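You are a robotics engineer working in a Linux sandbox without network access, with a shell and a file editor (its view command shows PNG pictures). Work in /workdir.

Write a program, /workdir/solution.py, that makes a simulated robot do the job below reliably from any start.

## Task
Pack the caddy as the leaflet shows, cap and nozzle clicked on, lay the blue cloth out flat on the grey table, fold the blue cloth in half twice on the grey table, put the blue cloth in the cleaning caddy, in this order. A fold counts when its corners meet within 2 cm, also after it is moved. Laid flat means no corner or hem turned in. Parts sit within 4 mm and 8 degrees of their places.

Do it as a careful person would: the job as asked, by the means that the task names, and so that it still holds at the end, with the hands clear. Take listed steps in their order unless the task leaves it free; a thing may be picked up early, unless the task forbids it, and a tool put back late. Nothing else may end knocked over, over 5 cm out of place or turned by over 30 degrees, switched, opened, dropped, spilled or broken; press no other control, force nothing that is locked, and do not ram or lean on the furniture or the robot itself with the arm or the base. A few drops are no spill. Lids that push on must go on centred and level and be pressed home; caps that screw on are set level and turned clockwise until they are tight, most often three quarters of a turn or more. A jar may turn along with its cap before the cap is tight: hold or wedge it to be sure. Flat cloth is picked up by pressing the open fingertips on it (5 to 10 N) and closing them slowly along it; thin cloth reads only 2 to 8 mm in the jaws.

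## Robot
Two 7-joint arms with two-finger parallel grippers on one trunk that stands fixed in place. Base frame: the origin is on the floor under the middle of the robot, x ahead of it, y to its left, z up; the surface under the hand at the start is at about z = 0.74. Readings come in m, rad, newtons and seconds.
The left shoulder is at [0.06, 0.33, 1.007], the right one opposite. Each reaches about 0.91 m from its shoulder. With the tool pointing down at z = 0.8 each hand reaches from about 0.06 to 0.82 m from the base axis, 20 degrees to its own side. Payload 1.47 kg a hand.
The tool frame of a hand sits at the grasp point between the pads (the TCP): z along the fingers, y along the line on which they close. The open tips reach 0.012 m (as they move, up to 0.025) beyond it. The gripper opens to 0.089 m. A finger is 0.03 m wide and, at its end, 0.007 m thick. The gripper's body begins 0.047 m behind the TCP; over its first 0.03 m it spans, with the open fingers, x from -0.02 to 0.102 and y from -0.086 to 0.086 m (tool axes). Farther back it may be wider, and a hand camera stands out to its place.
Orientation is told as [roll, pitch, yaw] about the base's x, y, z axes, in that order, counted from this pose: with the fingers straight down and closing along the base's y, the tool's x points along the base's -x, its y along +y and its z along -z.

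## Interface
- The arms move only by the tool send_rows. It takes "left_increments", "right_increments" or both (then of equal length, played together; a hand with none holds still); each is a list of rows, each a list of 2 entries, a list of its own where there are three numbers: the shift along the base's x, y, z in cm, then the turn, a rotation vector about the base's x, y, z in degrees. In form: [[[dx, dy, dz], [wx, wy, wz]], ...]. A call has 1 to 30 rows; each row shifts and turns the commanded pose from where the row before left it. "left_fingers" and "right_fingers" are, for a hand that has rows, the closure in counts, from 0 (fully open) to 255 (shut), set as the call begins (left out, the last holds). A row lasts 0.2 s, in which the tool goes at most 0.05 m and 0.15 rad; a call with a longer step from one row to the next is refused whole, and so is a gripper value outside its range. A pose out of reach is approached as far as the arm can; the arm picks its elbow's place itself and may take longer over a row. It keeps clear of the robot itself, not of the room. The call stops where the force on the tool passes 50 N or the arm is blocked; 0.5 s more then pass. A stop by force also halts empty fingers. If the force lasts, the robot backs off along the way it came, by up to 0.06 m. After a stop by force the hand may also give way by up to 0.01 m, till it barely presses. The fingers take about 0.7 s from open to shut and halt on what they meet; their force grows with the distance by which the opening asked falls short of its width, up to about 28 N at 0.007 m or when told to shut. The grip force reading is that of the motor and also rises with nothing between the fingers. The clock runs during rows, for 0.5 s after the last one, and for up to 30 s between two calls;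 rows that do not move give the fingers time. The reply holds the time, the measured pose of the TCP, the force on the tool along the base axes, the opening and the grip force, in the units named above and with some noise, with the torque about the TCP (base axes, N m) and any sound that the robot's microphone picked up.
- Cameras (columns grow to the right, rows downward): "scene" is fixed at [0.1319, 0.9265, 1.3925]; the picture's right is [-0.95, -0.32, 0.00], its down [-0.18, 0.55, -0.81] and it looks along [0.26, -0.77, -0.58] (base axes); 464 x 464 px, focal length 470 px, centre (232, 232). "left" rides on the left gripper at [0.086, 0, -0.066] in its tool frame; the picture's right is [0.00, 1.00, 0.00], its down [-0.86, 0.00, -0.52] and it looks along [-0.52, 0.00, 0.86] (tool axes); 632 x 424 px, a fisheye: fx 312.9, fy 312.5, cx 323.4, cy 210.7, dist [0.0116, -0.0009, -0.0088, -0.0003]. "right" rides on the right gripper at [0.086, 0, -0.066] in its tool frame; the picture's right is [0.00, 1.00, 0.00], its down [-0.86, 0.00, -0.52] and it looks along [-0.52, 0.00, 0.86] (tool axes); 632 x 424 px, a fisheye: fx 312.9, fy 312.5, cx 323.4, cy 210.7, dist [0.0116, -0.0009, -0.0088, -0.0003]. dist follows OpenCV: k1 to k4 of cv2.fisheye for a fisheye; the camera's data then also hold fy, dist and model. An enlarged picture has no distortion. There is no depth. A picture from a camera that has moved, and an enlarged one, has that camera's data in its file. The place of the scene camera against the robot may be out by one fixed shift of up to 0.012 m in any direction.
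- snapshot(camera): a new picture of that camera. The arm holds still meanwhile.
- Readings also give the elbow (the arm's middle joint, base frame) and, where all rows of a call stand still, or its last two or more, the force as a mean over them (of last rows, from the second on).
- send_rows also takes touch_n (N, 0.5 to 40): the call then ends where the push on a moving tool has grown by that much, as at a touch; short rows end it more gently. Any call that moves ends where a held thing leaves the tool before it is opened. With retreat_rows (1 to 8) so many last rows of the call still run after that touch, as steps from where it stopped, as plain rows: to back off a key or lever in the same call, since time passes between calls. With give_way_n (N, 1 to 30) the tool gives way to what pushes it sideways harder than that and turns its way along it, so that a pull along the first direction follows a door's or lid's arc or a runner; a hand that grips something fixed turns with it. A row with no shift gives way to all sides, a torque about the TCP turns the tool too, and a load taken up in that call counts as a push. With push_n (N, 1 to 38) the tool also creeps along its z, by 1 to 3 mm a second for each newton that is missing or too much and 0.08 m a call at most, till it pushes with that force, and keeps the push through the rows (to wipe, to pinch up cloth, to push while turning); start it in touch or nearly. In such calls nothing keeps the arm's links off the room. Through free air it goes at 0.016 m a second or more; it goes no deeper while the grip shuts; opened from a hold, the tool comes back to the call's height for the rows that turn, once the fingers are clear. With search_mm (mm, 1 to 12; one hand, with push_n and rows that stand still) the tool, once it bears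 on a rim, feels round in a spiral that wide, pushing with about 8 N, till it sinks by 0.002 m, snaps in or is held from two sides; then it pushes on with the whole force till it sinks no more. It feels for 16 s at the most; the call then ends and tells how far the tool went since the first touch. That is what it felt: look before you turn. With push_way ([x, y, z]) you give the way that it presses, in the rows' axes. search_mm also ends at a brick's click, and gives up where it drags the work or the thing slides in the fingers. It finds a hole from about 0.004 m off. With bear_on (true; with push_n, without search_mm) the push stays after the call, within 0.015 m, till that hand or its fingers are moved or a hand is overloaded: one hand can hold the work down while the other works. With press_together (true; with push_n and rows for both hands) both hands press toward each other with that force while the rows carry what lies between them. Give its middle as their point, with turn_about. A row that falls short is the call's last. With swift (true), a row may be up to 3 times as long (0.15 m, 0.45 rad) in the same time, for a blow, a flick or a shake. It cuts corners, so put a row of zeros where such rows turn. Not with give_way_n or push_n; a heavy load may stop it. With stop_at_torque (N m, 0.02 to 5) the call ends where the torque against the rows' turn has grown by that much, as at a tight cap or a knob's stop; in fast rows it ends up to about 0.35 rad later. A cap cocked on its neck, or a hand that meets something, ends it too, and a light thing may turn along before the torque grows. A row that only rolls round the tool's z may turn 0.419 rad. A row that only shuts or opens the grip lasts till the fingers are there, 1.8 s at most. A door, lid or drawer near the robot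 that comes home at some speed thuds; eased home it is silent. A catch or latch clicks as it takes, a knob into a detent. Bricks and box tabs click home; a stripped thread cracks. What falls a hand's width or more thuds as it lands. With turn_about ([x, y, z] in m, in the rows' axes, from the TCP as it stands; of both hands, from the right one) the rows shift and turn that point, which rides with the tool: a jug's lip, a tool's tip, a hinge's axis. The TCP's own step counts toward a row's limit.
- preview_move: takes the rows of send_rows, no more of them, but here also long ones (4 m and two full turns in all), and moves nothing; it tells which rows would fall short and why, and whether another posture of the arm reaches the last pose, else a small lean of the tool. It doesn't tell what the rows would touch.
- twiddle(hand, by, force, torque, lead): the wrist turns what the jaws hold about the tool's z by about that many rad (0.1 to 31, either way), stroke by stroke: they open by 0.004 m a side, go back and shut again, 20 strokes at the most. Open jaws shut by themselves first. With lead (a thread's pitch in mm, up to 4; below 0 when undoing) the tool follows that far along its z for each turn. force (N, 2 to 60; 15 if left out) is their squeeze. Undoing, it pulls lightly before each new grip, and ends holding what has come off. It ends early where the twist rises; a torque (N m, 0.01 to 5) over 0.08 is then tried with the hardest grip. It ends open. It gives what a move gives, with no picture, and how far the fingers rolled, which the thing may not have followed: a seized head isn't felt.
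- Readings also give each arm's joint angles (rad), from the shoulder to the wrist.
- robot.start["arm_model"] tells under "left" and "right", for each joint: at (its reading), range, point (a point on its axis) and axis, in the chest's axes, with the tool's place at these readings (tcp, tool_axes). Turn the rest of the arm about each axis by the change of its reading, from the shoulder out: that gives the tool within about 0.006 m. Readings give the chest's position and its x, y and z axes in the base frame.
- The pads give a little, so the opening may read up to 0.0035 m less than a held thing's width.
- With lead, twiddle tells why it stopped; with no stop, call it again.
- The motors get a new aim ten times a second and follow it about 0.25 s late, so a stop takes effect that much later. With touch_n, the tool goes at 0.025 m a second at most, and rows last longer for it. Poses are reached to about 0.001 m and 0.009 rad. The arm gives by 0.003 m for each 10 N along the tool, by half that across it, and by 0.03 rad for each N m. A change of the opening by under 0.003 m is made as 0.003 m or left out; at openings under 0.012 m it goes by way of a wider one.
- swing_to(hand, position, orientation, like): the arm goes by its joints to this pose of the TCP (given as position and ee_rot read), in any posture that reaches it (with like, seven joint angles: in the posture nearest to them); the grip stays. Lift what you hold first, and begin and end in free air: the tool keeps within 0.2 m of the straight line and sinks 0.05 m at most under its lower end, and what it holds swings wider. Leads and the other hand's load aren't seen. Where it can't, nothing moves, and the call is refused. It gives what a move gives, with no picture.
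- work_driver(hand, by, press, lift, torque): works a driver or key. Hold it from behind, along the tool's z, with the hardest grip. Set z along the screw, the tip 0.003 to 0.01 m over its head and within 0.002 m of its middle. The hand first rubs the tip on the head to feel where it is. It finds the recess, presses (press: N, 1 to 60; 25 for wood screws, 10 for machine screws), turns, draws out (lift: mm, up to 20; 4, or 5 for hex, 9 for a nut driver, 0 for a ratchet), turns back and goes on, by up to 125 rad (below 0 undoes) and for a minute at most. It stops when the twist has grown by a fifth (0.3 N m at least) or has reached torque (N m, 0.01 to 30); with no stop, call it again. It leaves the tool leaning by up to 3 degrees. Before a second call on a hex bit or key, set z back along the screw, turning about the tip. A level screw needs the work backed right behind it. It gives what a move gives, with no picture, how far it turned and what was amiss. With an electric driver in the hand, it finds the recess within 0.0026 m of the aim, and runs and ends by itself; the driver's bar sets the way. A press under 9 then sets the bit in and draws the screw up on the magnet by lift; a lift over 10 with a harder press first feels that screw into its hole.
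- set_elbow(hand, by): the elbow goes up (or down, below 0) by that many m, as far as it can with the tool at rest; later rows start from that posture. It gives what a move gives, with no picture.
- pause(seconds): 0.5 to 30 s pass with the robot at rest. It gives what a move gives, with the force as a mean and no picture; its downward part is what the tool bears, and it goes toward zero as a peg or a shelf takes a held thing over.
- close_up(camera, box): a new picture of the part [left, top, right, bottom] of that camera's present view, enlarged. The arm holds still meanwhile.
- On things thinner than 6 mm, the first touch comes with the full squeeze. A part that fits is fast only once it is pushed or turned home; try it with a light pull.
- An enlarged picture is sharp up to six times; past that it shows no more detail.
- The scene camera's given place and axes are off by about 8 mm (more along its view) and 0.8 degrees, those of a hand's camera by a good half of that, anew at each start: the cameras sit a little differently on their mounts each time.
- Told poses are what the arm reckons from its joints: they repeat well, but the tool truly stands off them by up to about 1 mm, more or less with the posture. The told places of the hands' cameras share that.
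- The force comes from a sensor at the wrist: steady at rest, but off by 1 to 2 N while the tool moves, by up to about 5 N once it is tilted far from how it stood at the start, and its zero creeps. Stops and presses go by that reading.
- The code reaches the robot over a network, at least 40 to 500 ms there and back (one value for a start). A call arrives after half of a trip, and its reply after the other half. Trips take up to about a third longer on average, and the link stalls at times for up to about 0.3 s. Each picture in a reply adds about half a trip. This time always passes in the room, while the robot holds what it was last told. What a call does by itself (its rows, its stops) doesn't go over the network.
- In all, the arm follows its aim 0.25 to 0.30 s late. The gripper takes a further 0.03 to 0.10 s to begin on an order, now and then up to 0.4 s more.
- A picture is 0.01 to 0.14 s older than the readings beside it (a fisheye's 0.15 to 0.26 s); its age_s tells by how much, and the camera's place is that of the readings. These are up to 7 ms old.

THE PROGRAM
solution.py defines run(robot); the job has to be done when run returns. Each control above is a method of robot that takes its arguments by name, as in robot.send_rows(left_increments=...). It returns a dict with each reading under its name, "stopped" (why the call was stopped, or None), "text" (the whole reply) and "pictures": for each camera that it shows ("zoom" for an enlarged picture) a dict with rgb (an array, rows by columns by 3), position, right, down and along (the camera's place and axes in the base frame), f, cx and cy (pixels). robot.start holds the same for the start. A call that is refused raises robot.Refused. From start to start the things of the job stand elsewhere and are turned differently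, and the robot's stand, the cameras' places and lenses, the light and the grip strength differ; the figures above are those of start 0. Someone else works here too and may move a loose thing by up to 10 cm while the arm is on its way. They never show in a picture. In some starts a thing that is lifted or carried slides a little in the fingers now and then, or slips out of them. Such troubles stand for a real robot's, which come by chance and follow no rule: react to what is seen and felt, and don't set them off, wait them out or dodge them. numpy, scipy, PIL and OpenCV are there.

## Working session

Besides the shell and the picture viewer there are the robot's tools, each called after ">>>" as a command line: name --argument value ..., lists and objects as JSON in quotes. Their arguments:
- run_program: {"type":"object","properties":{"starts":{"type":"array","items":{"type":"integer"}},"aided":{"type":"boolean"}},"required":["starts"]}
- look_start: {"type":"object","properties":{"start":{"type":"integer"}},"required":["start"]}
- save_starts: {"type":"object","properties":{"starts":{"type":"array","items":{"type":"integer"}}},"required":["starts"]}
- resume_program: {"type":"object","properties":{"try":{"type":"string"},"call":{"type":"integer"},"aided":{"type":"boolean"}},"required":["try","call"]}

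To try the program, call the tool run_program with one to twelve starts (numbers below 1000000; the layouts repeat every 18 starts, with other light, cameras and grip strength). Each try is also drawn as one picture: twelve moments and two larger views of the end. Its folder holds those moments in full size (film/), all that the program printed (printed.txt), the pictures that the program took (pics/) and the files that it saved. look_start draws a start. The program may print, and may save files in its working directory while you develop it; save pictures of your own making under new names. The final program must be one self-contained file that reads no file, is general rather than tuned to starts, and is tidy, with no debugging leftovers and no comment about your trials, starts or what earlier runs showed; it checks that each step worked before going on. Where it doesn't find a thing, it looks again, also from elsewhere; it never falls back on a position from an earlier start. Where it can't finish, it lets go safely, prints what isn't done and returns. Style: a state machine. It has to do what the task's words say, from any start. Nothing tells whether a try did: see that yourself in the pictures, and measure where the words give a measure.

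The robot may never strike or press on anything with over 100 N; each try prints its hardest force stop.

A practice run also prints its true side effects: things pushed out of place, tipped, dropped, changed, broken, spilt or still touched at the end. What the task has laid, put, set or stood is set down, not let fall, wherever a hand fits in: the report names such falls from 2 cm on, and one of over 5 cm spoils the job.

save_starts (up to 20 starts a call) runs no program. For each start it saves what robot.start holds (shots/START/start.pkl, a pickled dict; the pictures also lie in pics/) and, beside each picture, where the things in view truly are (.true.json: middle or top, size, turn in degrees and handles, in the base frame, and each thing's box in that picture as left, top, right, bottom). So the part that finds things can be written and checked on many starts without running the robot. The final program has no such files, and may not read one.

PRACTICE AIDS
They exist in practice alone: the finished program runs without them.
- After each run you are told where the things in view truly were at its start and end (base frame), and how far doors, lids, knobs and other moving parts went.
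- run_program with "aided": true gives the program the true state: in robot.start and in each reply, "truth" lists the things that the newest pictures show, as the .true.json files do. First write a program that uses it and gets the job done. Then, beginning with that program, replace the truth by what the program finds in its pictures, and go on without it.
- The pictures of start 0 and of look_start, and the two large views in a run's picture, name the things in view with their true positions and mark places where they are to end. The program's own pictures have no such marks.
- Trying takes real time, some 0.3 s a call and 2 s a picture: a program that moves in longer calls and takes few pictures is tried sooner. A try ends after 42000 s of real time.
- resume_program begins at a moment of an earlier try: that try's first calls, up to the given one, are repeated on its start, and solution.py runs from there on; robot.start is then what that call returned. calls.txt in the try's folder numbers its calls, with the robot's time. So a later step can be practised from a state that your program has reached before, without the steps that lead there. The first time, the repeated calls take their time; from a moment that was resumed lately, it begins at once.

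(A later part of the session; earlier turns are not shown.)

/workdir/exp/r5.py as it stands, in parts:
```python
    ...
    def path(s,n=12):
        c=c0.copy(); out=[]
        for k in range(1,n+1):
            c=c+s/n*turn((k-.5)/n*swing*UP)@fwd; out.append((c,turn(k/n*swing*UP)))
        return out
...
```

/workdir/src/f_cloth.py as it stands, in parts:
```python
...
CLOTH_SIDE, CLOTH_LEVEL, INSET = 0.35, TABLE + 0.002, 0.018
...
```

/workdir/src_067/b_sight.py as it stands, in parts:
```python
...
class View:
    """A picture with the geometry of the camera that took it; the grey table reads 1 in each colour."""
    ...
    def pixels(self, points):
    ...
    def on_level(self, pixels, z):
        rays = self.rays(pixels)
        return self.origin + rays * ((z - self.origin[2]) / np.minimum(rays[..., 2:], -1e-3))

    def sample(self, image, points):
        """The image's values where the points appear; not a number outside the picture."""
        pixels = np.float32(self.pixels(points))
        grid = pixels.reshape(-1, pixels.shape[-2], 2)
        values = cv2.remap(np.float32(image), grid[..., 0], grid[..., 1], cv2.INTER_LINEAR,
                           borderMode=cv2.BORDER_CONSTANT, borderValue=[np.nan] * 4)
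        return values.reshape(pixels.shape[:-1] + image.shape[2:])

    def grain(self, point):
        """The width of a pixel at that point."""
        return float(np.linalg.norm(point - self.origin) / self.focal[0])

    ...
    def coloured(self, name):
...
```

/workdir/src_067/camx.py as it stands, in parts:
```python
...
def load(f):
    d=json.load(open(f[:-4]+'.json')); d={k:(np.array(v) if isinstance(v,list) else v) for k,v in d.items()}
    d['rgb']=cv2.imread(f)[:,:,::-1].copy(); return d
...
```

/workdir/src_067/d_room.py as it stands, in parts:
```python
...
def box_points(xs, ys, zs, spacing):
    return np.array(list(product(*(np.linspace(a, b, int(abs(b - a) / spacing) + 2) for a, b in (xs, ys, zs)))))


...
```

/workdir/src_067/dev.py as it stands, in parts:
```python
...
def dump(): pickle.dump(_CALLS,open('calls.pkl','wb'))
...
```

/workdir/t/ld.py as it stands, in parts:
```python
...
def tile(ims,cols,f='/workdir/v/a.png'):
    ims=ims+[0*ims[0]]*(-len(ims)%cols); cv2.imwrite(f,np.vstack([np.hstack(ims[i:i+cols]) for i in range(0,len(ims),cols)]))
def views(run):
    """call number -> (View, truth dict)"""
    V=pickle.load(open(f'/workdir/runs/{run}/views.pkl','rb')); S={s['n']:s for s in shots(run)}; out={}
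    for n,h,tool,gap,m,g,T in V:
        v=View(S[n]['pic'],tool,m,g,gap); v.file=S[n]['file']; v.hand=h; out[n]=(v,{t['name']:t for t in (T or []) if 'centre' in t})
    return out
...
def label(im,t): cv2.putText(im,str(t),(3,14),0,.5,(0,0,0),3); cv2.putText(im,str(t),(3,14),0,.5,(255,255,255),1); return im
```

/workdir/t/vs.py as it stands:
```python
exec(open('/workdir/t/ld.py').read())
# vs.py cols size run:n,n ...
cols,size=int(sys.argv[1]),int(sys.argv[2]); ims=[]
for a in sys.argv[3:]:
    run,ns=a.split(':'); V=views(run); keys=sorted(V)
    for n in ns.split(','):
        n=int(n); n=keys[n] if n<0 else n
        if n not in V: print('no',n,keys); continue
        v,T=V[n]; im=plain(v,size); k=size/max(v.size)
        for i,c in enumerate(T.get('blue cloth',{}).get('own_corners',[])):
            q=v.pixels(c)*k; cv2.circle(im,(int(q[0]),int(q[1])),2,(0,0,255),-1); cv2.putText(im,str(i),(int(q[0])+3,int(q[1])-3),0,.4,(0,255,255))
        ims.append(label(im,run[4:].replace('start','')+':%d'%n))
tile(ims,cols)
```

```bash
cd /workdir && for s in 186 185; do grep -n "SECOND_FOLD" runs/067_start$s/log.txt | head -1 | cut -d: -f1 | xargs -I{} sh -c "cut -c1-200 runs/067_start$s/log.txt | sed -n '{},+60p'"; done
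```

```text
#239 t=509 real=979 SECOND_FOLD gaps 88.4 88.8 apart 445 open 0.52 top 8 MISS 8 6 [7 4 0] [ 4 -4 -2]
      holds [('l', 7.6, 0.7661), ('r', 7.6, 0.7671)]
#246 t=524 real=1023 CLOSE_SECOND_FOLD gaps 7.6 7.6 apart 126 open 0.47 top 22 MISS 6 7 [6 3 0] [-1 -4 -6]
      square C0[-1  0] s0.46 blunt 1 91 MISS 7 6 [7 3 0] [-1 -3 -6] #248
#251 t=532 real=1074 CHECK_SECOND_FOLD gaps 29.6 30.4 apart 247 open 0.27 top 18 SPREAD xy 10 3d 16 [[-3, 1, 2], [0, -3, 10], [-1, -4, 12], [5, 5, 0]] at [266 -40 741]
      slab tan True [ 0.4593 -0.4354  0.769 ] 199 0.98
      quad len [181 185 177 180] dents [0 6 0 3] tips [4 7 1 2] ['--', '--', 'C2[-4 -1]', '--'] #254
#254 t=537 real=1081 PUSH_TO_EDGE gaps 88.8 88.8 apart 470 open 0.27 top 18 SPREAD xy 10 3d 16 [[-3, 1, 2], [0, -3, 10], [-1, -4, 12], [5, 5, 0]] at [266 -40 741]
      overhang [220 -46] expected [205 -32] tip [  0 -14   0] C [[222, -35, 743], [224, -40, 751], [223, -40, 753], [229, -32, 741]] #260
      overhang [183 -50] expected [181 -36] tip [  0 -26   0] C [[184, -26, 742], [186, -30, 751], [185, -31, 753], [191, -22, 741]] #262
#262 t=554 real=1110 TAKE_FOLDED gaps 88.8 79.6 apart 158 open 0.25 top 31 SPREAD xy 10 3d 16 [[-3, 1, 1], [-1, -3, 10], [-2, -4, 12], [5, 5, 0]] at [186 -27 741]
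      holds [('r', 3.2, 0.8371)]
#270 t=565 real=1193 HOIST_FOLDED gaps 88.8 3.2 apart 164 open 0.25 top 101 SPREAD xy 41 3d 98 [[10, 5, 86], [10, 1, 88], [8, -1, 91], [-30, -4, 0]] at [217 -15 751]
#272 t=572 real=1235 STOW_FOLDED gaps 88.8 3.2 apart 374 open 0.11 top 415 C [[312, -10, 412], [313, -14, 414], [313, -16, 416], [253, -87, 88]]
      stow way 154 own [ 1. -1.] cam -115 ease 0.30
      holds [('r', 2.8, 1.1493)]
      confirm True 0.77 [ 0.4594 -0.4355  0.769 ] [0.459, -0.436, 0.755]
#278 t=592 real=1349 CHECK_STOWED gaps 88.8 34.8 apart 701 open 0.26 top 38 SPREAD xy 72 3d 73 [[-8, 20, 12], [-16, 8, 8], [-14, 6, 9], [39, -35, 0]] at [ 356 -350  746]
      change_posture right [ 0.3897 -0.4016  1.0199] [-0.25  -0.77  -0.012  2.639  0.098  0.937 -0.305]
#282 t=599 real=1356 FINISH gaps 88.8 88.8 apart 733 open 0.26 top 38 SPREAD xy 72 3d 73 [[-8, 20, 12], [-16, 8, 8], [-14, 6, 9], [39, -35, 0]] at [ 356 -350  746]
#146 t=338 real=713 SECOND_FOLD gaps 88.4 88.4 apart 374 open 0.51 top 16 MISS 7 5 [5 6 0] [ 3 -4 -1]
      holds [('l', 7.9, 0.7669), ('r', 6.4, 0.7669)]
#153 t=355 real=769 CLOSE_SECOND_FOLD gaps 7.9 6.4 apart 125 open 0.47 top 21 MISS 8 6 [6 6 0] [-1 -4 -5]
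      square C0[-2  2] s-0.10 blunt 3 90 MISS 9 7 [6 7 0] [-1 -4 -6] #155
#158 t=364 real=832 CHECK_SECOND_FOLD gaps 29.7 29.9 apart 247 open 0.27 top 20 SPREAD xy 16 3d 19 [[-4, 2, 1], [0, -3, 12], [3, -7, 11], [2, 9, 0]] at [289 -27 741]
      slab tan True [ 0.4193 -0.3475  0.769 ] 24 0.96
      quad len [181 186 176 178] dents [1 2 1 2] tips [3 2 3 2] ['--', '--', 'C1[-7 -3]', '--'] #161
#161 t=370 real=839 PUSH_TO_EDGE gaps 88.9 88.9 apart 387 open 0.27 top 20 SPREAD xy 16 3d 19 [[-4, 2, 1], [0, -3, 12], [3, -7, 11], [2, 9, 0]] at [289 -27 741]
      overhang [210 -19] expected [205 -13] tip [0 4 1] C [[211, -11, 742], [215, -16, 753], [218, -20, 752], [217, -4, 741]] #167
      overhang [183 -12] expected [181 -11] tip [ 0 -1 -1] C [[183, -4, 742], [187, -9, 753], [190, -13, 752], [189, 3, 741]] #169
#169 t=389 real=881 TAKE_FOLDED gaps 88.9 80.7 apart 167 open 0.26 top 20 SPREAD xy 16 3d 19 [[-4, 2, 1], [0, -3, 12], [3, -7, 11], [2, 9, 0]] at [187  -6 741]
      holds [('r', 4.0, 0.8369)]
#177 t=403 real=962 HOIST_FOLDED gaps 88.9 4.0 apart 169 open 0.22 top 96 SPREAD xy 16 3d 19 [[-2, 3, 10], [-3, -2, 12], [-1, -8, 11], [5, 7, 0]] at [231   7 825]
#179 t=410 real=999 STOW_FOLDED gaps 88.9 4.0 apart 338 open 0.10 top 411 SPREAD xy 15 3d 18 [[-1, 3, 13], [1, -2, 11], [2, -8, 11], [-2, 7, 0]] at [ 314    7 1138]
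      stow way -20 own [ 1. -1.] cam 69 ease 0.30
      holds [('r', 4.0, 1.151)]
      confirm True 0.66 [ 0.4189 -0.3476  0.769 ] [0.418, -0.347, 0.755]
#184 t=426 real=1097 CHECK_STOWED gaps 88.9 35.2 apart 794 open 0.27 top 29 SPREAD xy 21 3d 23 [[-1, -11, 2], [2, 5, 9], [2, 10, 11], [-4, -4, 0]] at [ 552 -422  746]
#186 t=430 real=1102 FINISH gaps 88.9 88.9 apart 710 open 0.27 top 29 SPREAD xy 21 3d 23 [[-1, -11, 2], [2, 5, 9], [2, 10, 11], [-4, -4, 0]] at [ 552 -422  746]
```

```bash
cd /workdir && python3 t/vs.py 3 500 067_start186:254,260,262,270,275,282; python3 - <<'E'
exec(open('t/ld.py').read())
print(sorted(views('067_start186'))[-8:])
E
grep -h "overhang \[" runs/06[0-7]*/log.txt | sed 's/.*tip \[\([^]]*\)\].*/\1/' | awk '{print $2}' | sort -n | uniq -c | tr '\n' ' '
```

```text
no 275 [7, 13, 15, 16, 19, 30, 35, 41, 43, 46, 51, 57, 59, 62, 75, 80, 82, 89, 91, 94, 105, 110, 112, 120, 122, 125, 127, 138, 144, 146, 148, 160, 166, 168, 182, 184, 185, 186, 187, 189, 195, 204, 205, 207, 208, 209, 210, 212, 213, 222, 223, 225, 226, 233, 234, 238, 239, 241, 248, 253, 254, 257, 260, 262, 270, 276, 282]
[253, 254, 257, 260, 262, 270, 276, 282]
      1 -72       1 -70      11 -68       5 -67       2 -66       3 -65       1 -56       1 -52       1 -48       1 -44       1 -26       1 -22       2 -15       1 -14       1 -13       1 -12       1 -4       1 -3       3 -2       2 -1       3 1       1 2       3 3       3 4       3 5       2 6       1 7       1 8       2 9       2 10       4 11       1 12       5 13       2 17       2 18       1 19       1 20       1 21       1 22       1 24       1 26       1 27       1 30       1 31       1 35       1 39       1 40       1 44       1 48 
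```

View /workdir/v/a.png

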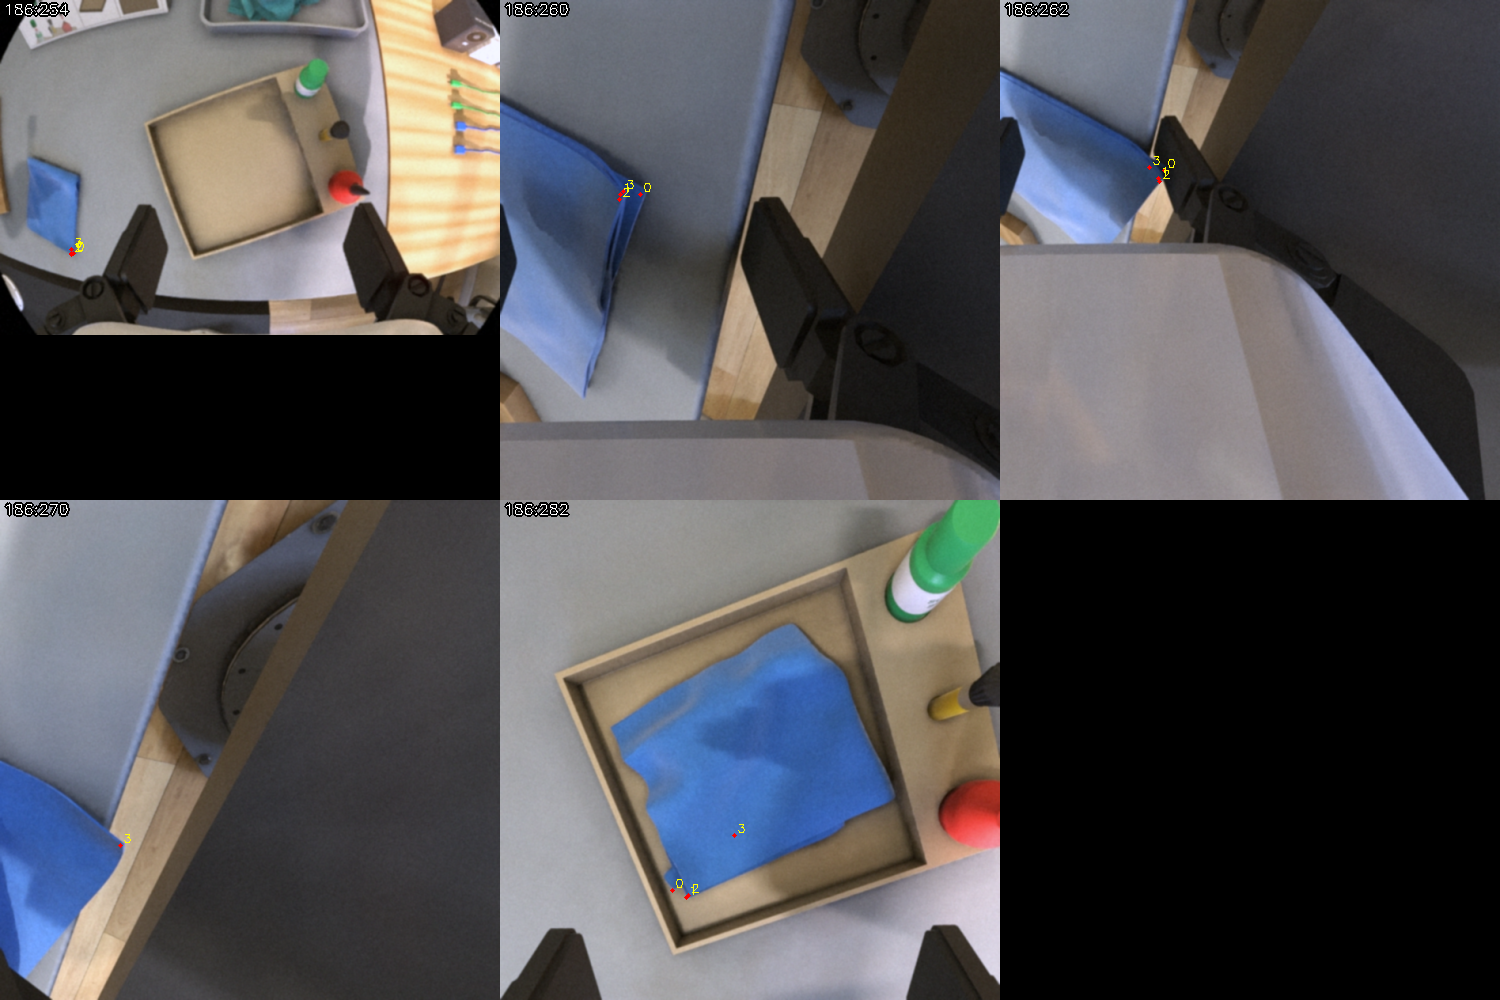

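```bash
cd /workdir && cat > t/ov.py <<'E'
exec(open('/workdir/t/ld.py').read())
import re
from multiprocessing import Pool
def one(run):
    try: log=open(f'/workdir/runs/{run}/log.txt').read()
    except Exception: return []
    if 'TAKE_FOLDED' not in log: return []
    try: V=views(run)
    except Exception: return []
    out=[]
    for m in re.finditer(r'overhang \[\s*(\S+)\s+(\S+?)\] expected \[\s*(\S+)\s+(\S+?)\] tip[^\n]*C (\[\[.*?\]\]) #(\d+)\n#(\d+) t=\S+ real=\S+ TAKE_FOLDED[^\n]*\n(?:[^#\n][^\n]*\n)*#(\d+) t=\S+ real=\S+ (\S+)[^\n]*SPREAD xy (\d+) 3d (\d+)',log):
        n=int(m.group(6)); k=[j for j in V if n<j<=int(m.group(8))]
        if n in V and k:
            f=lambda v:(v.rgb.astype(np.float16),{a:b for a,b in v.__dict__.items() if a!='rgb'})
            out.append(dict(run=run,n=n,seen=np.array(m.groups()[:2],float)/1000,exp=np.array(m.groups()[2:4],float)/1000,C=np.array(eval(m.group(5)))/1000,a=f(V[n][0]),b=f(V[k[0]][0]),next=m.group(9),spread=int(m.group(11))))
    return out
def mk(t):
    v=View.__new__(View); v.__dict__.update(t[1]); v.rgb=np.float32(t[0]); return v
if __name__=='__main__':
    runs=[os.path.basename(os.path.dirname(f)) for f in sorted(glob.glob('/workdir/runs/0[5-6]*/views.pkl'))]
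    with Pool(2) as p: R=sum(p.map(one,runs),[])
    pickle.dump(R,open('/workdir/t/ov.pkl','wb')); print(len(R))
E
time python3 t/ov.py; python3 - <<'E'
__name__='x'; exec(open('/workdir/t/ov.py').read())
R=pickle.load(open('/workdir/t/ov.pkl','rb'))
for r in R:
    C=r['C']; print(r['run'][:3]+r['run'][9:].rjust(4),'seen',np.int32(1000*r['seen']),'dx',np.int32(1000*(C[:,0]-r['seen'][0])),'dy',np.int32(1000*(C[:,1]-r['seen'][1])),r['next'][:5],r['spread'])
E
```

```text
52
055 101 seen [178  15] dx [ 5  2  7 11] dy [10  6  2 13] HOIST 20
055 112 seen [181  19] dx [10  7  1  4] dy [10 15 18 16] HOIST 16
055 113 seen [179  13] dx [ 4  2  6 13] dy [7 8 3 6] HOIST 29
055 114 seen [182 -32] dx [-1  1  2  6] dy [ 2  9 11  6] HOIST 16
055 115 seen [181   6] dx [1 2 6 7] dy [2 2 1 6] HOIST 14
055 116 seen [181 -18] dx [2 1 3 5] dy [11  6  5 11] HOIST 15
055 117 seen [178 -18] dx [6 4 2 8] dy [5 9 9 5] HOIST 13
055 118 seen [181  15] dx [ 7  0 11 14] dy [ 6 17 16  8] LEAVE 17
055 118 seen [176   9] dx [11  2  3 10] dy [11 24 18  8] HOIST 21
055 119 seen [181  -8] dx [ 4  0  6 13] dy [6 9 0 9] LEAVE 14
055 119 seen [170   4] dx [4 1 2 9] dy [19 18 15 15] HOIST 18
055 120 seen [177 -11] dx [ 8  3  1 12] dy [ 5 11 15  4] HOIST 25
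055 121 seen [183 -39] dx [0 1 4 0] dy [ 3  3  1 11] HOIST 13
055 122 seen [179  21] dx [ 6  5  2 26] dy [ 5  8 16  8] HOIST 23
059 123 seen [179  11] dx [4 1 3 7] dy [6 6 8 9] HOIST 17
059 131 seen [182 -31] dx [2 4 6 2] dy [ 2  0 -1 17] HOIST 22
059 135 seen [180 -22] dx [ 6  1  2 11] dy [19 28 26 19] HOIST 20
059 137 seen [182 -10] dx [1 0 6 9] dy [ 4  7  4 10] HOIST 15
059 138 seen [179 -33] dx [ 8  6  0 12] dy [17 21 39 18] HOIST 38
059 142 seen [180 -15] dx [3 3 4 5] dy [ 4 12  8  6] HOIST 14
059 143 seen [179  -5] dx [3 1 5 7] dy [ 7 10  3  7] HOIST 16
059 144 seen [178 -57] dx [ 6  5  1 13] dy [ 5 15 13  8] HOIST 24
062 114 seen [175   0] dx [ 6  2  7 12] dy [8 5 1 3] HOIST 20
062 122 seen [181   0] dx [3 2 2 9] dy [ 3 12 10  4] HOIST 17
062 138 seen [180  -5] dx [ 5  1 11  8] dy [22 19 15 20] HOIST 16
062 147 seen [180  10] dx [ 4  0  5 11] dy [14  6  6 13] HOIST 18
062 152 seen [182 -11] dx [ 2  0  4 24] dy [ 4  4  5 23] HOIST 45
062 154 seen [181  -1] dx [ 4  1  2 10] dy [7 7 7 4] HOIST 22
062 159 seen [181  -4] dx [5 1 2 6] dy [ 3 14 11 10] HOIST 14
062  40 seen [181   2] dx [ 1  3 13  3] dy [-1  9  4 14] HOIST 29
063 161 seen [180 -15] dx [3 2 5 5] dy [22 23 19 25] HOIST 13
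063 162 seen [180 -63] dx [ 6  2  1 16] dy [ 5 16 12  9] LEAVE 18
063 162 seen [172 -46] dx [10  0  0 12] dy [13 19 16 10] HOIST 28
063 163 seen [178 -14] dx [ 6  2  5 13] dy [8 5 2 6] HOIST 19
063 164 seen [183  -3] dx [0 2 5 4] dy [ 6  7  0 12] HOIST 17
063 166 seen [183  37] dx [4 0 6 7] dy [15  6  6 13] HOIST 24
063 167 seen [182   2] dx [ 4  0 21 12] dy [ 4  9 11  5] LEAVE 14
063 167 seen [171  10] dx [ 5  2  6 10] dy [22 20  4 15] HOIST 15
063 169 seen [179 -16] dx [ 4  3  2 13] dy [6 7 7 8] HOIST 22
063 171 seen [181 -14] dx [5 1 1 9] dy [ 5 14 10  7] HOIST 17
067 176 seen [183  28] dx [ 0  0 10  3] dy [ 8 14  5  7] HOIST 13
067 178 seen [180   9] dx [3 0 4 4] dy [11  8  4 12] HOIST 17
067 181 seen [182 -10] dx [2 4 6 8] dy [8 4 1 8] HOIST 15
067 182 seen [177 -11] dx [7 3 1 9] dy [ 5  9 12  8] HOIST 17
067 183 seen [179  -4] dx [ 5  3  3 10] dy [8 2 5 8] HOIST 17
067 184 seen [182  19] dx [0 0 3 2] dy [6 2 2 6] HOIST 13
067 185 seen [183 -12] dx [0 4 7 6] dy [ 8  3  0 15] HOIST 19
067 186 seen [183 -50] dx [1 3 2 8] dy [24 20 19 28] HOIST 98
067 188 seen [180 -14] dx [3 1 0 6] dy [3 2 4 5] HOIST 12
067 189 seen [180 -21] dx [4 0 1 8] dy [13 24 21 15] HOIST 16
067 190 seen [179  -4] dx [ 5  2  0 11] dy [ 8 16 17  4] HOIST 28
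067 191 seen [181 -34] dx [2 2 1 6] dy [3 9 9 8] HOIST 17
real	0m30.339s
user	0m45.681s
sys	0m5.491s
```

```bash
cd /workdir && python3 - <<'E'
__name__='x'; exec(open('/workdir/t/ov.py').read())
R=pickle.load(open('/workdir/t/ov.pkl','rb'))
ims=[]
pick=[('059','135'),('059','138'),('062','138'),('063','161'),('067','186'),('067','189'),('067','188'),('062','152'),('055','122'),('067','185'),('055','113'),('067','190')]
for r in R:
    if (r['run'][:3],r['run'][9:]) not in pick: continue
    v=mk(r['a']); blue=np.uint8(v.coloured('blue')); blue,bulk=(cv2.morphologyEx(blue,cv2.MORPH_OPEN,np.ones((w,w))) for w in (3,13)); m=blue&cv2.dilate(bulk,np.ones((41,41)))
    im=np.uint8(np.clip(v.rgb*140,0,255))[:,:,::-1].copy(); cs,_=cv2.findContours(m,cv2.RETR_LIST,cv2.CHAIN_APPROX_NONE)
    c=v.pixels(r['C'].mean(0)); g=v.grain(r['C'].mean(0)); k=400*g/.075; M=np.float32([[k,0,200-c[0]*k],[0,k,200-c[1]*k]]); im=cv2.warpAffine(im,M,(400,400))
    tr=lambda q:np.int32((np.asarray(q)-c)*k+200)
    cv2.polylines(im,[tr(x[:,0]) for x in cs],True,(0,255,0),1)
    for i,p in enumerate(r['C']): cv2.circle(im,tuple(tr(v.pixels(p))),2,(0,0,255),-1); cv2.putText(im,str(i),tuple(tr(v.pixels(p))+3),0,.4,(0,255,255))
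    cv2.drawMarker(im,tuple(tr(v.pixels(np.r_[r['seen'],CLOTH_LEVEL]))),(255,0,255),0,10)
    ims.append(label(im,r['run'][9:]+' %.2fmm'%(g*1000)))
tile(ims,4)
E
```

```text
(no output)
```

View /workdir/v/a.png

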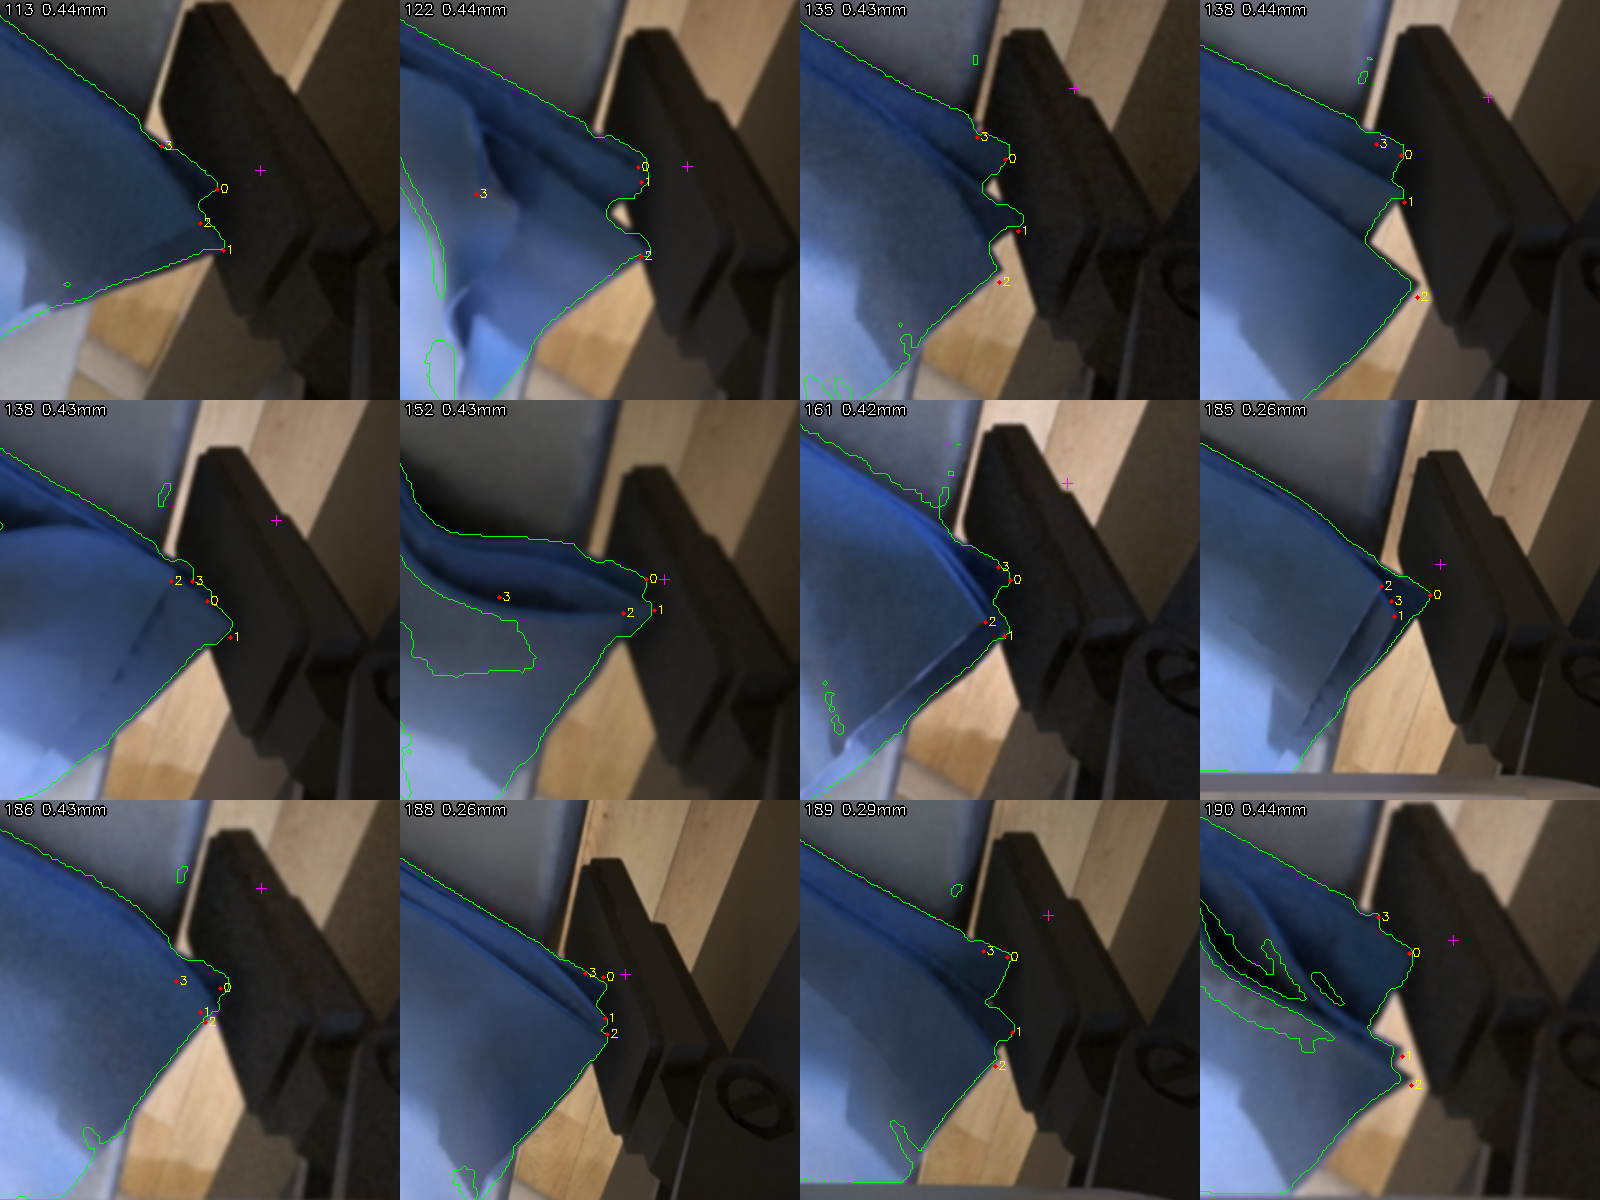

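```bash
cd /workdir && python3 - <<'E'
__name__='x'; exec(open('/workdir/t/ov.py').read())
R=pickle.load(open('/workdir/t/ov.pkl','rb'))
def est(v,expected,mm,depth):
    w=int(mm/1000/v.grain(expected))|1
    blue=cv2.morphologyEx(np.uint8(v.coloured('blue')),cv2.MORPH_OPEN,cv2.getStructuringElement(cv2.MORPH_ELLIPSE,(w,w)))
    points=v.on_level(np.argwhere(blue)[:,::-1],CLOTH_LEVEL); points=points[np.linalg.norm(points-expected,axis=1)<.05]
    x=points[:,0].min(); return np.array([x,points[points[:,0]<x+depth,1].min()])
for mm,depth in ((3,.02),(4,.02),(4,.015),(5,.015),(4,.012)):
    D=[]
    for r in R:
        v=mk(r['a']); e=est(v,np.r_[r['exp'],CLOTH_LEVEL],mm,depth); C=r['C']; D.append([1000*(C[:,0].min()-e[0]),1000*(C[:,1].min()-e[1]),1000*(C[3,1]-e[1])])
    D=np.array(D); print(mm,depth,[np.percentile(D[:,i],[0,10,50,90,100]).round(1).tolist() for i in range(3)])
print('old',np.percentile([1000*(r['C'][:,0].min()-r['seen'][0]) for r in R],[0,10,50,90,100]),np.percentile([1000*(r['C'][:,1].min()-r['seen'][1]) for r in R],[0,10,50,90,100]))
ims=[]
for r in R:
    v=mk(r['b']); c=np.r_[est(mk(r['a']),np.r_[r['exp'],CLOTH_LEVEL],4,.015),CLOTH_LEVEL]
    f=lambda xs,ys:np.nanmean(v.sample(v.coloured('blue'),c+box_points(xs,ys,(0,0),.003)))
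    print(r['run'][9:],r['next'][0],r['spread'],'%.2f %.2f %.2f'%(f((.008,.022),(.006,.018)),f((.02,.035),(.006,.025)),f((.012,.03),(.012,.035))),end=' | ')
    g=np.dstack([*np.meshgrid(np.linspace(.06,-.06,130),np.linspace(-.04,.08,130)),np.zeros((130,130))])
    im=np.uint8(np.clip(np.nan_to_num(v.sample(v.rgb,c+g))*140,0,255))[:,:,::-1].copy(); cv2.drawMarker(im,(65,43),(0,0,255),0,6); ims.append(label(im,r['run'][9:]+r['next'][0]+str(r['spread'])))
tile(ims,11)
E
```

```text
3 0.02 [[-0.8, -0.0, 0.6, 2.0, 3.1], [-1.4, 0.5, 4.2, 7.5, 52.2], [2.5, 5.0, 8.3, 15.9, 52.2]]
4 0.02 [[-1.0, -0.4, 0.3, 1.6, 2.9], [-1.4, 0.6, 4.2, 7.4, 16.3], [2.6, 5.1, 8.3, 14.8, 22.8]]
4 0.015 [[-1.0, -0.4, 0.3, 1.6, 2.9], [-4.2, -0.9, 3.2, 5.7, 6.6], [2.1, 4.0, 6.4, 11.8, 22.8]]
5 0.015 [[-1.4, -0.6, 0.2, 1.6, 2.9], [-4.2, -0.8, 3.2, 5.9, 6.6], [2.4, 4.0, 6.5, 11.8, 22.8]]
4 0.012 [[-1.0, -0.4, 0.3, 1.6, 2.9], [-5.5, -1.8, 1.9, 4.5, 5.7], [-0.5, 2.4, 5.5, 10.3, 22.4]]
old [-1.  0.  1.  2.  3.] [-1.   1.   5.  14.8 19. ]
101 H 20 0.00 0.00 0.00 | 112 H 16 0.00 0.00 0.00 | 113 H 29 0.00 0.00 0.00 | 114 H 16 0.00 0.00 0.00 | 115 H 14 0.00 0.00 0.00 | 116 H 15 0.00 0.00 0.00 | 117 H 13 0.00 0.00 0.00 | 118 L 17 0.87 1.00 0.91 | 118 H 21 0.00 0.00 0.00 | 119 L 14 0.60 1.00 0.97 | 119 H 18 0.00 0.00 0.00 | 120 H 25 0.00 0.00 0.00 | 121 H 13 0.00 0.00 0.00 | 122 H 23 0.00 0.00 0.00 | 123 H 17 0.00 0.00 0.00 | 131 H 22 0.00 0.00 0.00 | 135 H 20 0.00 0.00 0.00 | 137 H 15 0.00 0.00 0.00 | 138 H 38 0.00 0.00 0.00 | 142 H 14 0.00 0.00 0.00 | 143 H 16 0.00 0.00 0.00 | 144 H 24 0.00 0.00 0.00 | 114 H 20 0.00 0.00 0.00 | 122 H 17 0.00 0.00 0.00 | 138 H 16 0.00 0.00 0.00 | 147 H 18 0.00 0.00 0.00 | 152 H 45 0.00 0.00 0.00 | 154 H 22 0.00 0.00 0.00 | 159 H 14 0.00 0.00 0.00 | 40 H 29 0.00 0.00 0.00 | 161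 H 13 0.00 0.00 0.00 | 162 L 18 1.00 1.00 1.00 | 162 H 28 0.00 0.00 0.00 | 163 H 19 0.00 0.00 0.00 | 164 H 17 0.00 0.00 0.00 | 166 H 24 0.00 0.00 0.00 | 167 L 14 0.93 1.00 1.00 | 167 H 15 0.00 0.00 0.00 | 169 H 22 0.00 0.00 0.00 | 171 H 17 0.00 0.00 0.00 | 176 H 13 0.00 0.00 0.00 | 178 H 17 0.00 0.00 0.00 | 181 H 15 0.00 0.00 0.00 | 182 H 17 0.00 0.00 0.00 | 183 H 17 0.00 0.00 0.00 | 184 H 13 0.00 0.00 0.00 | 185 H 19 0.00 0.00 0.00 | 186 H 98 0.37 0.88 0.97 | 188 H 12 0.00 0.00 0.00 | 189 H 16 0.00 0.00 0.00 | 190 H 28 0.00 0.00 0.00 | 191 H 17 0.00 0.00 0.00 | 
```

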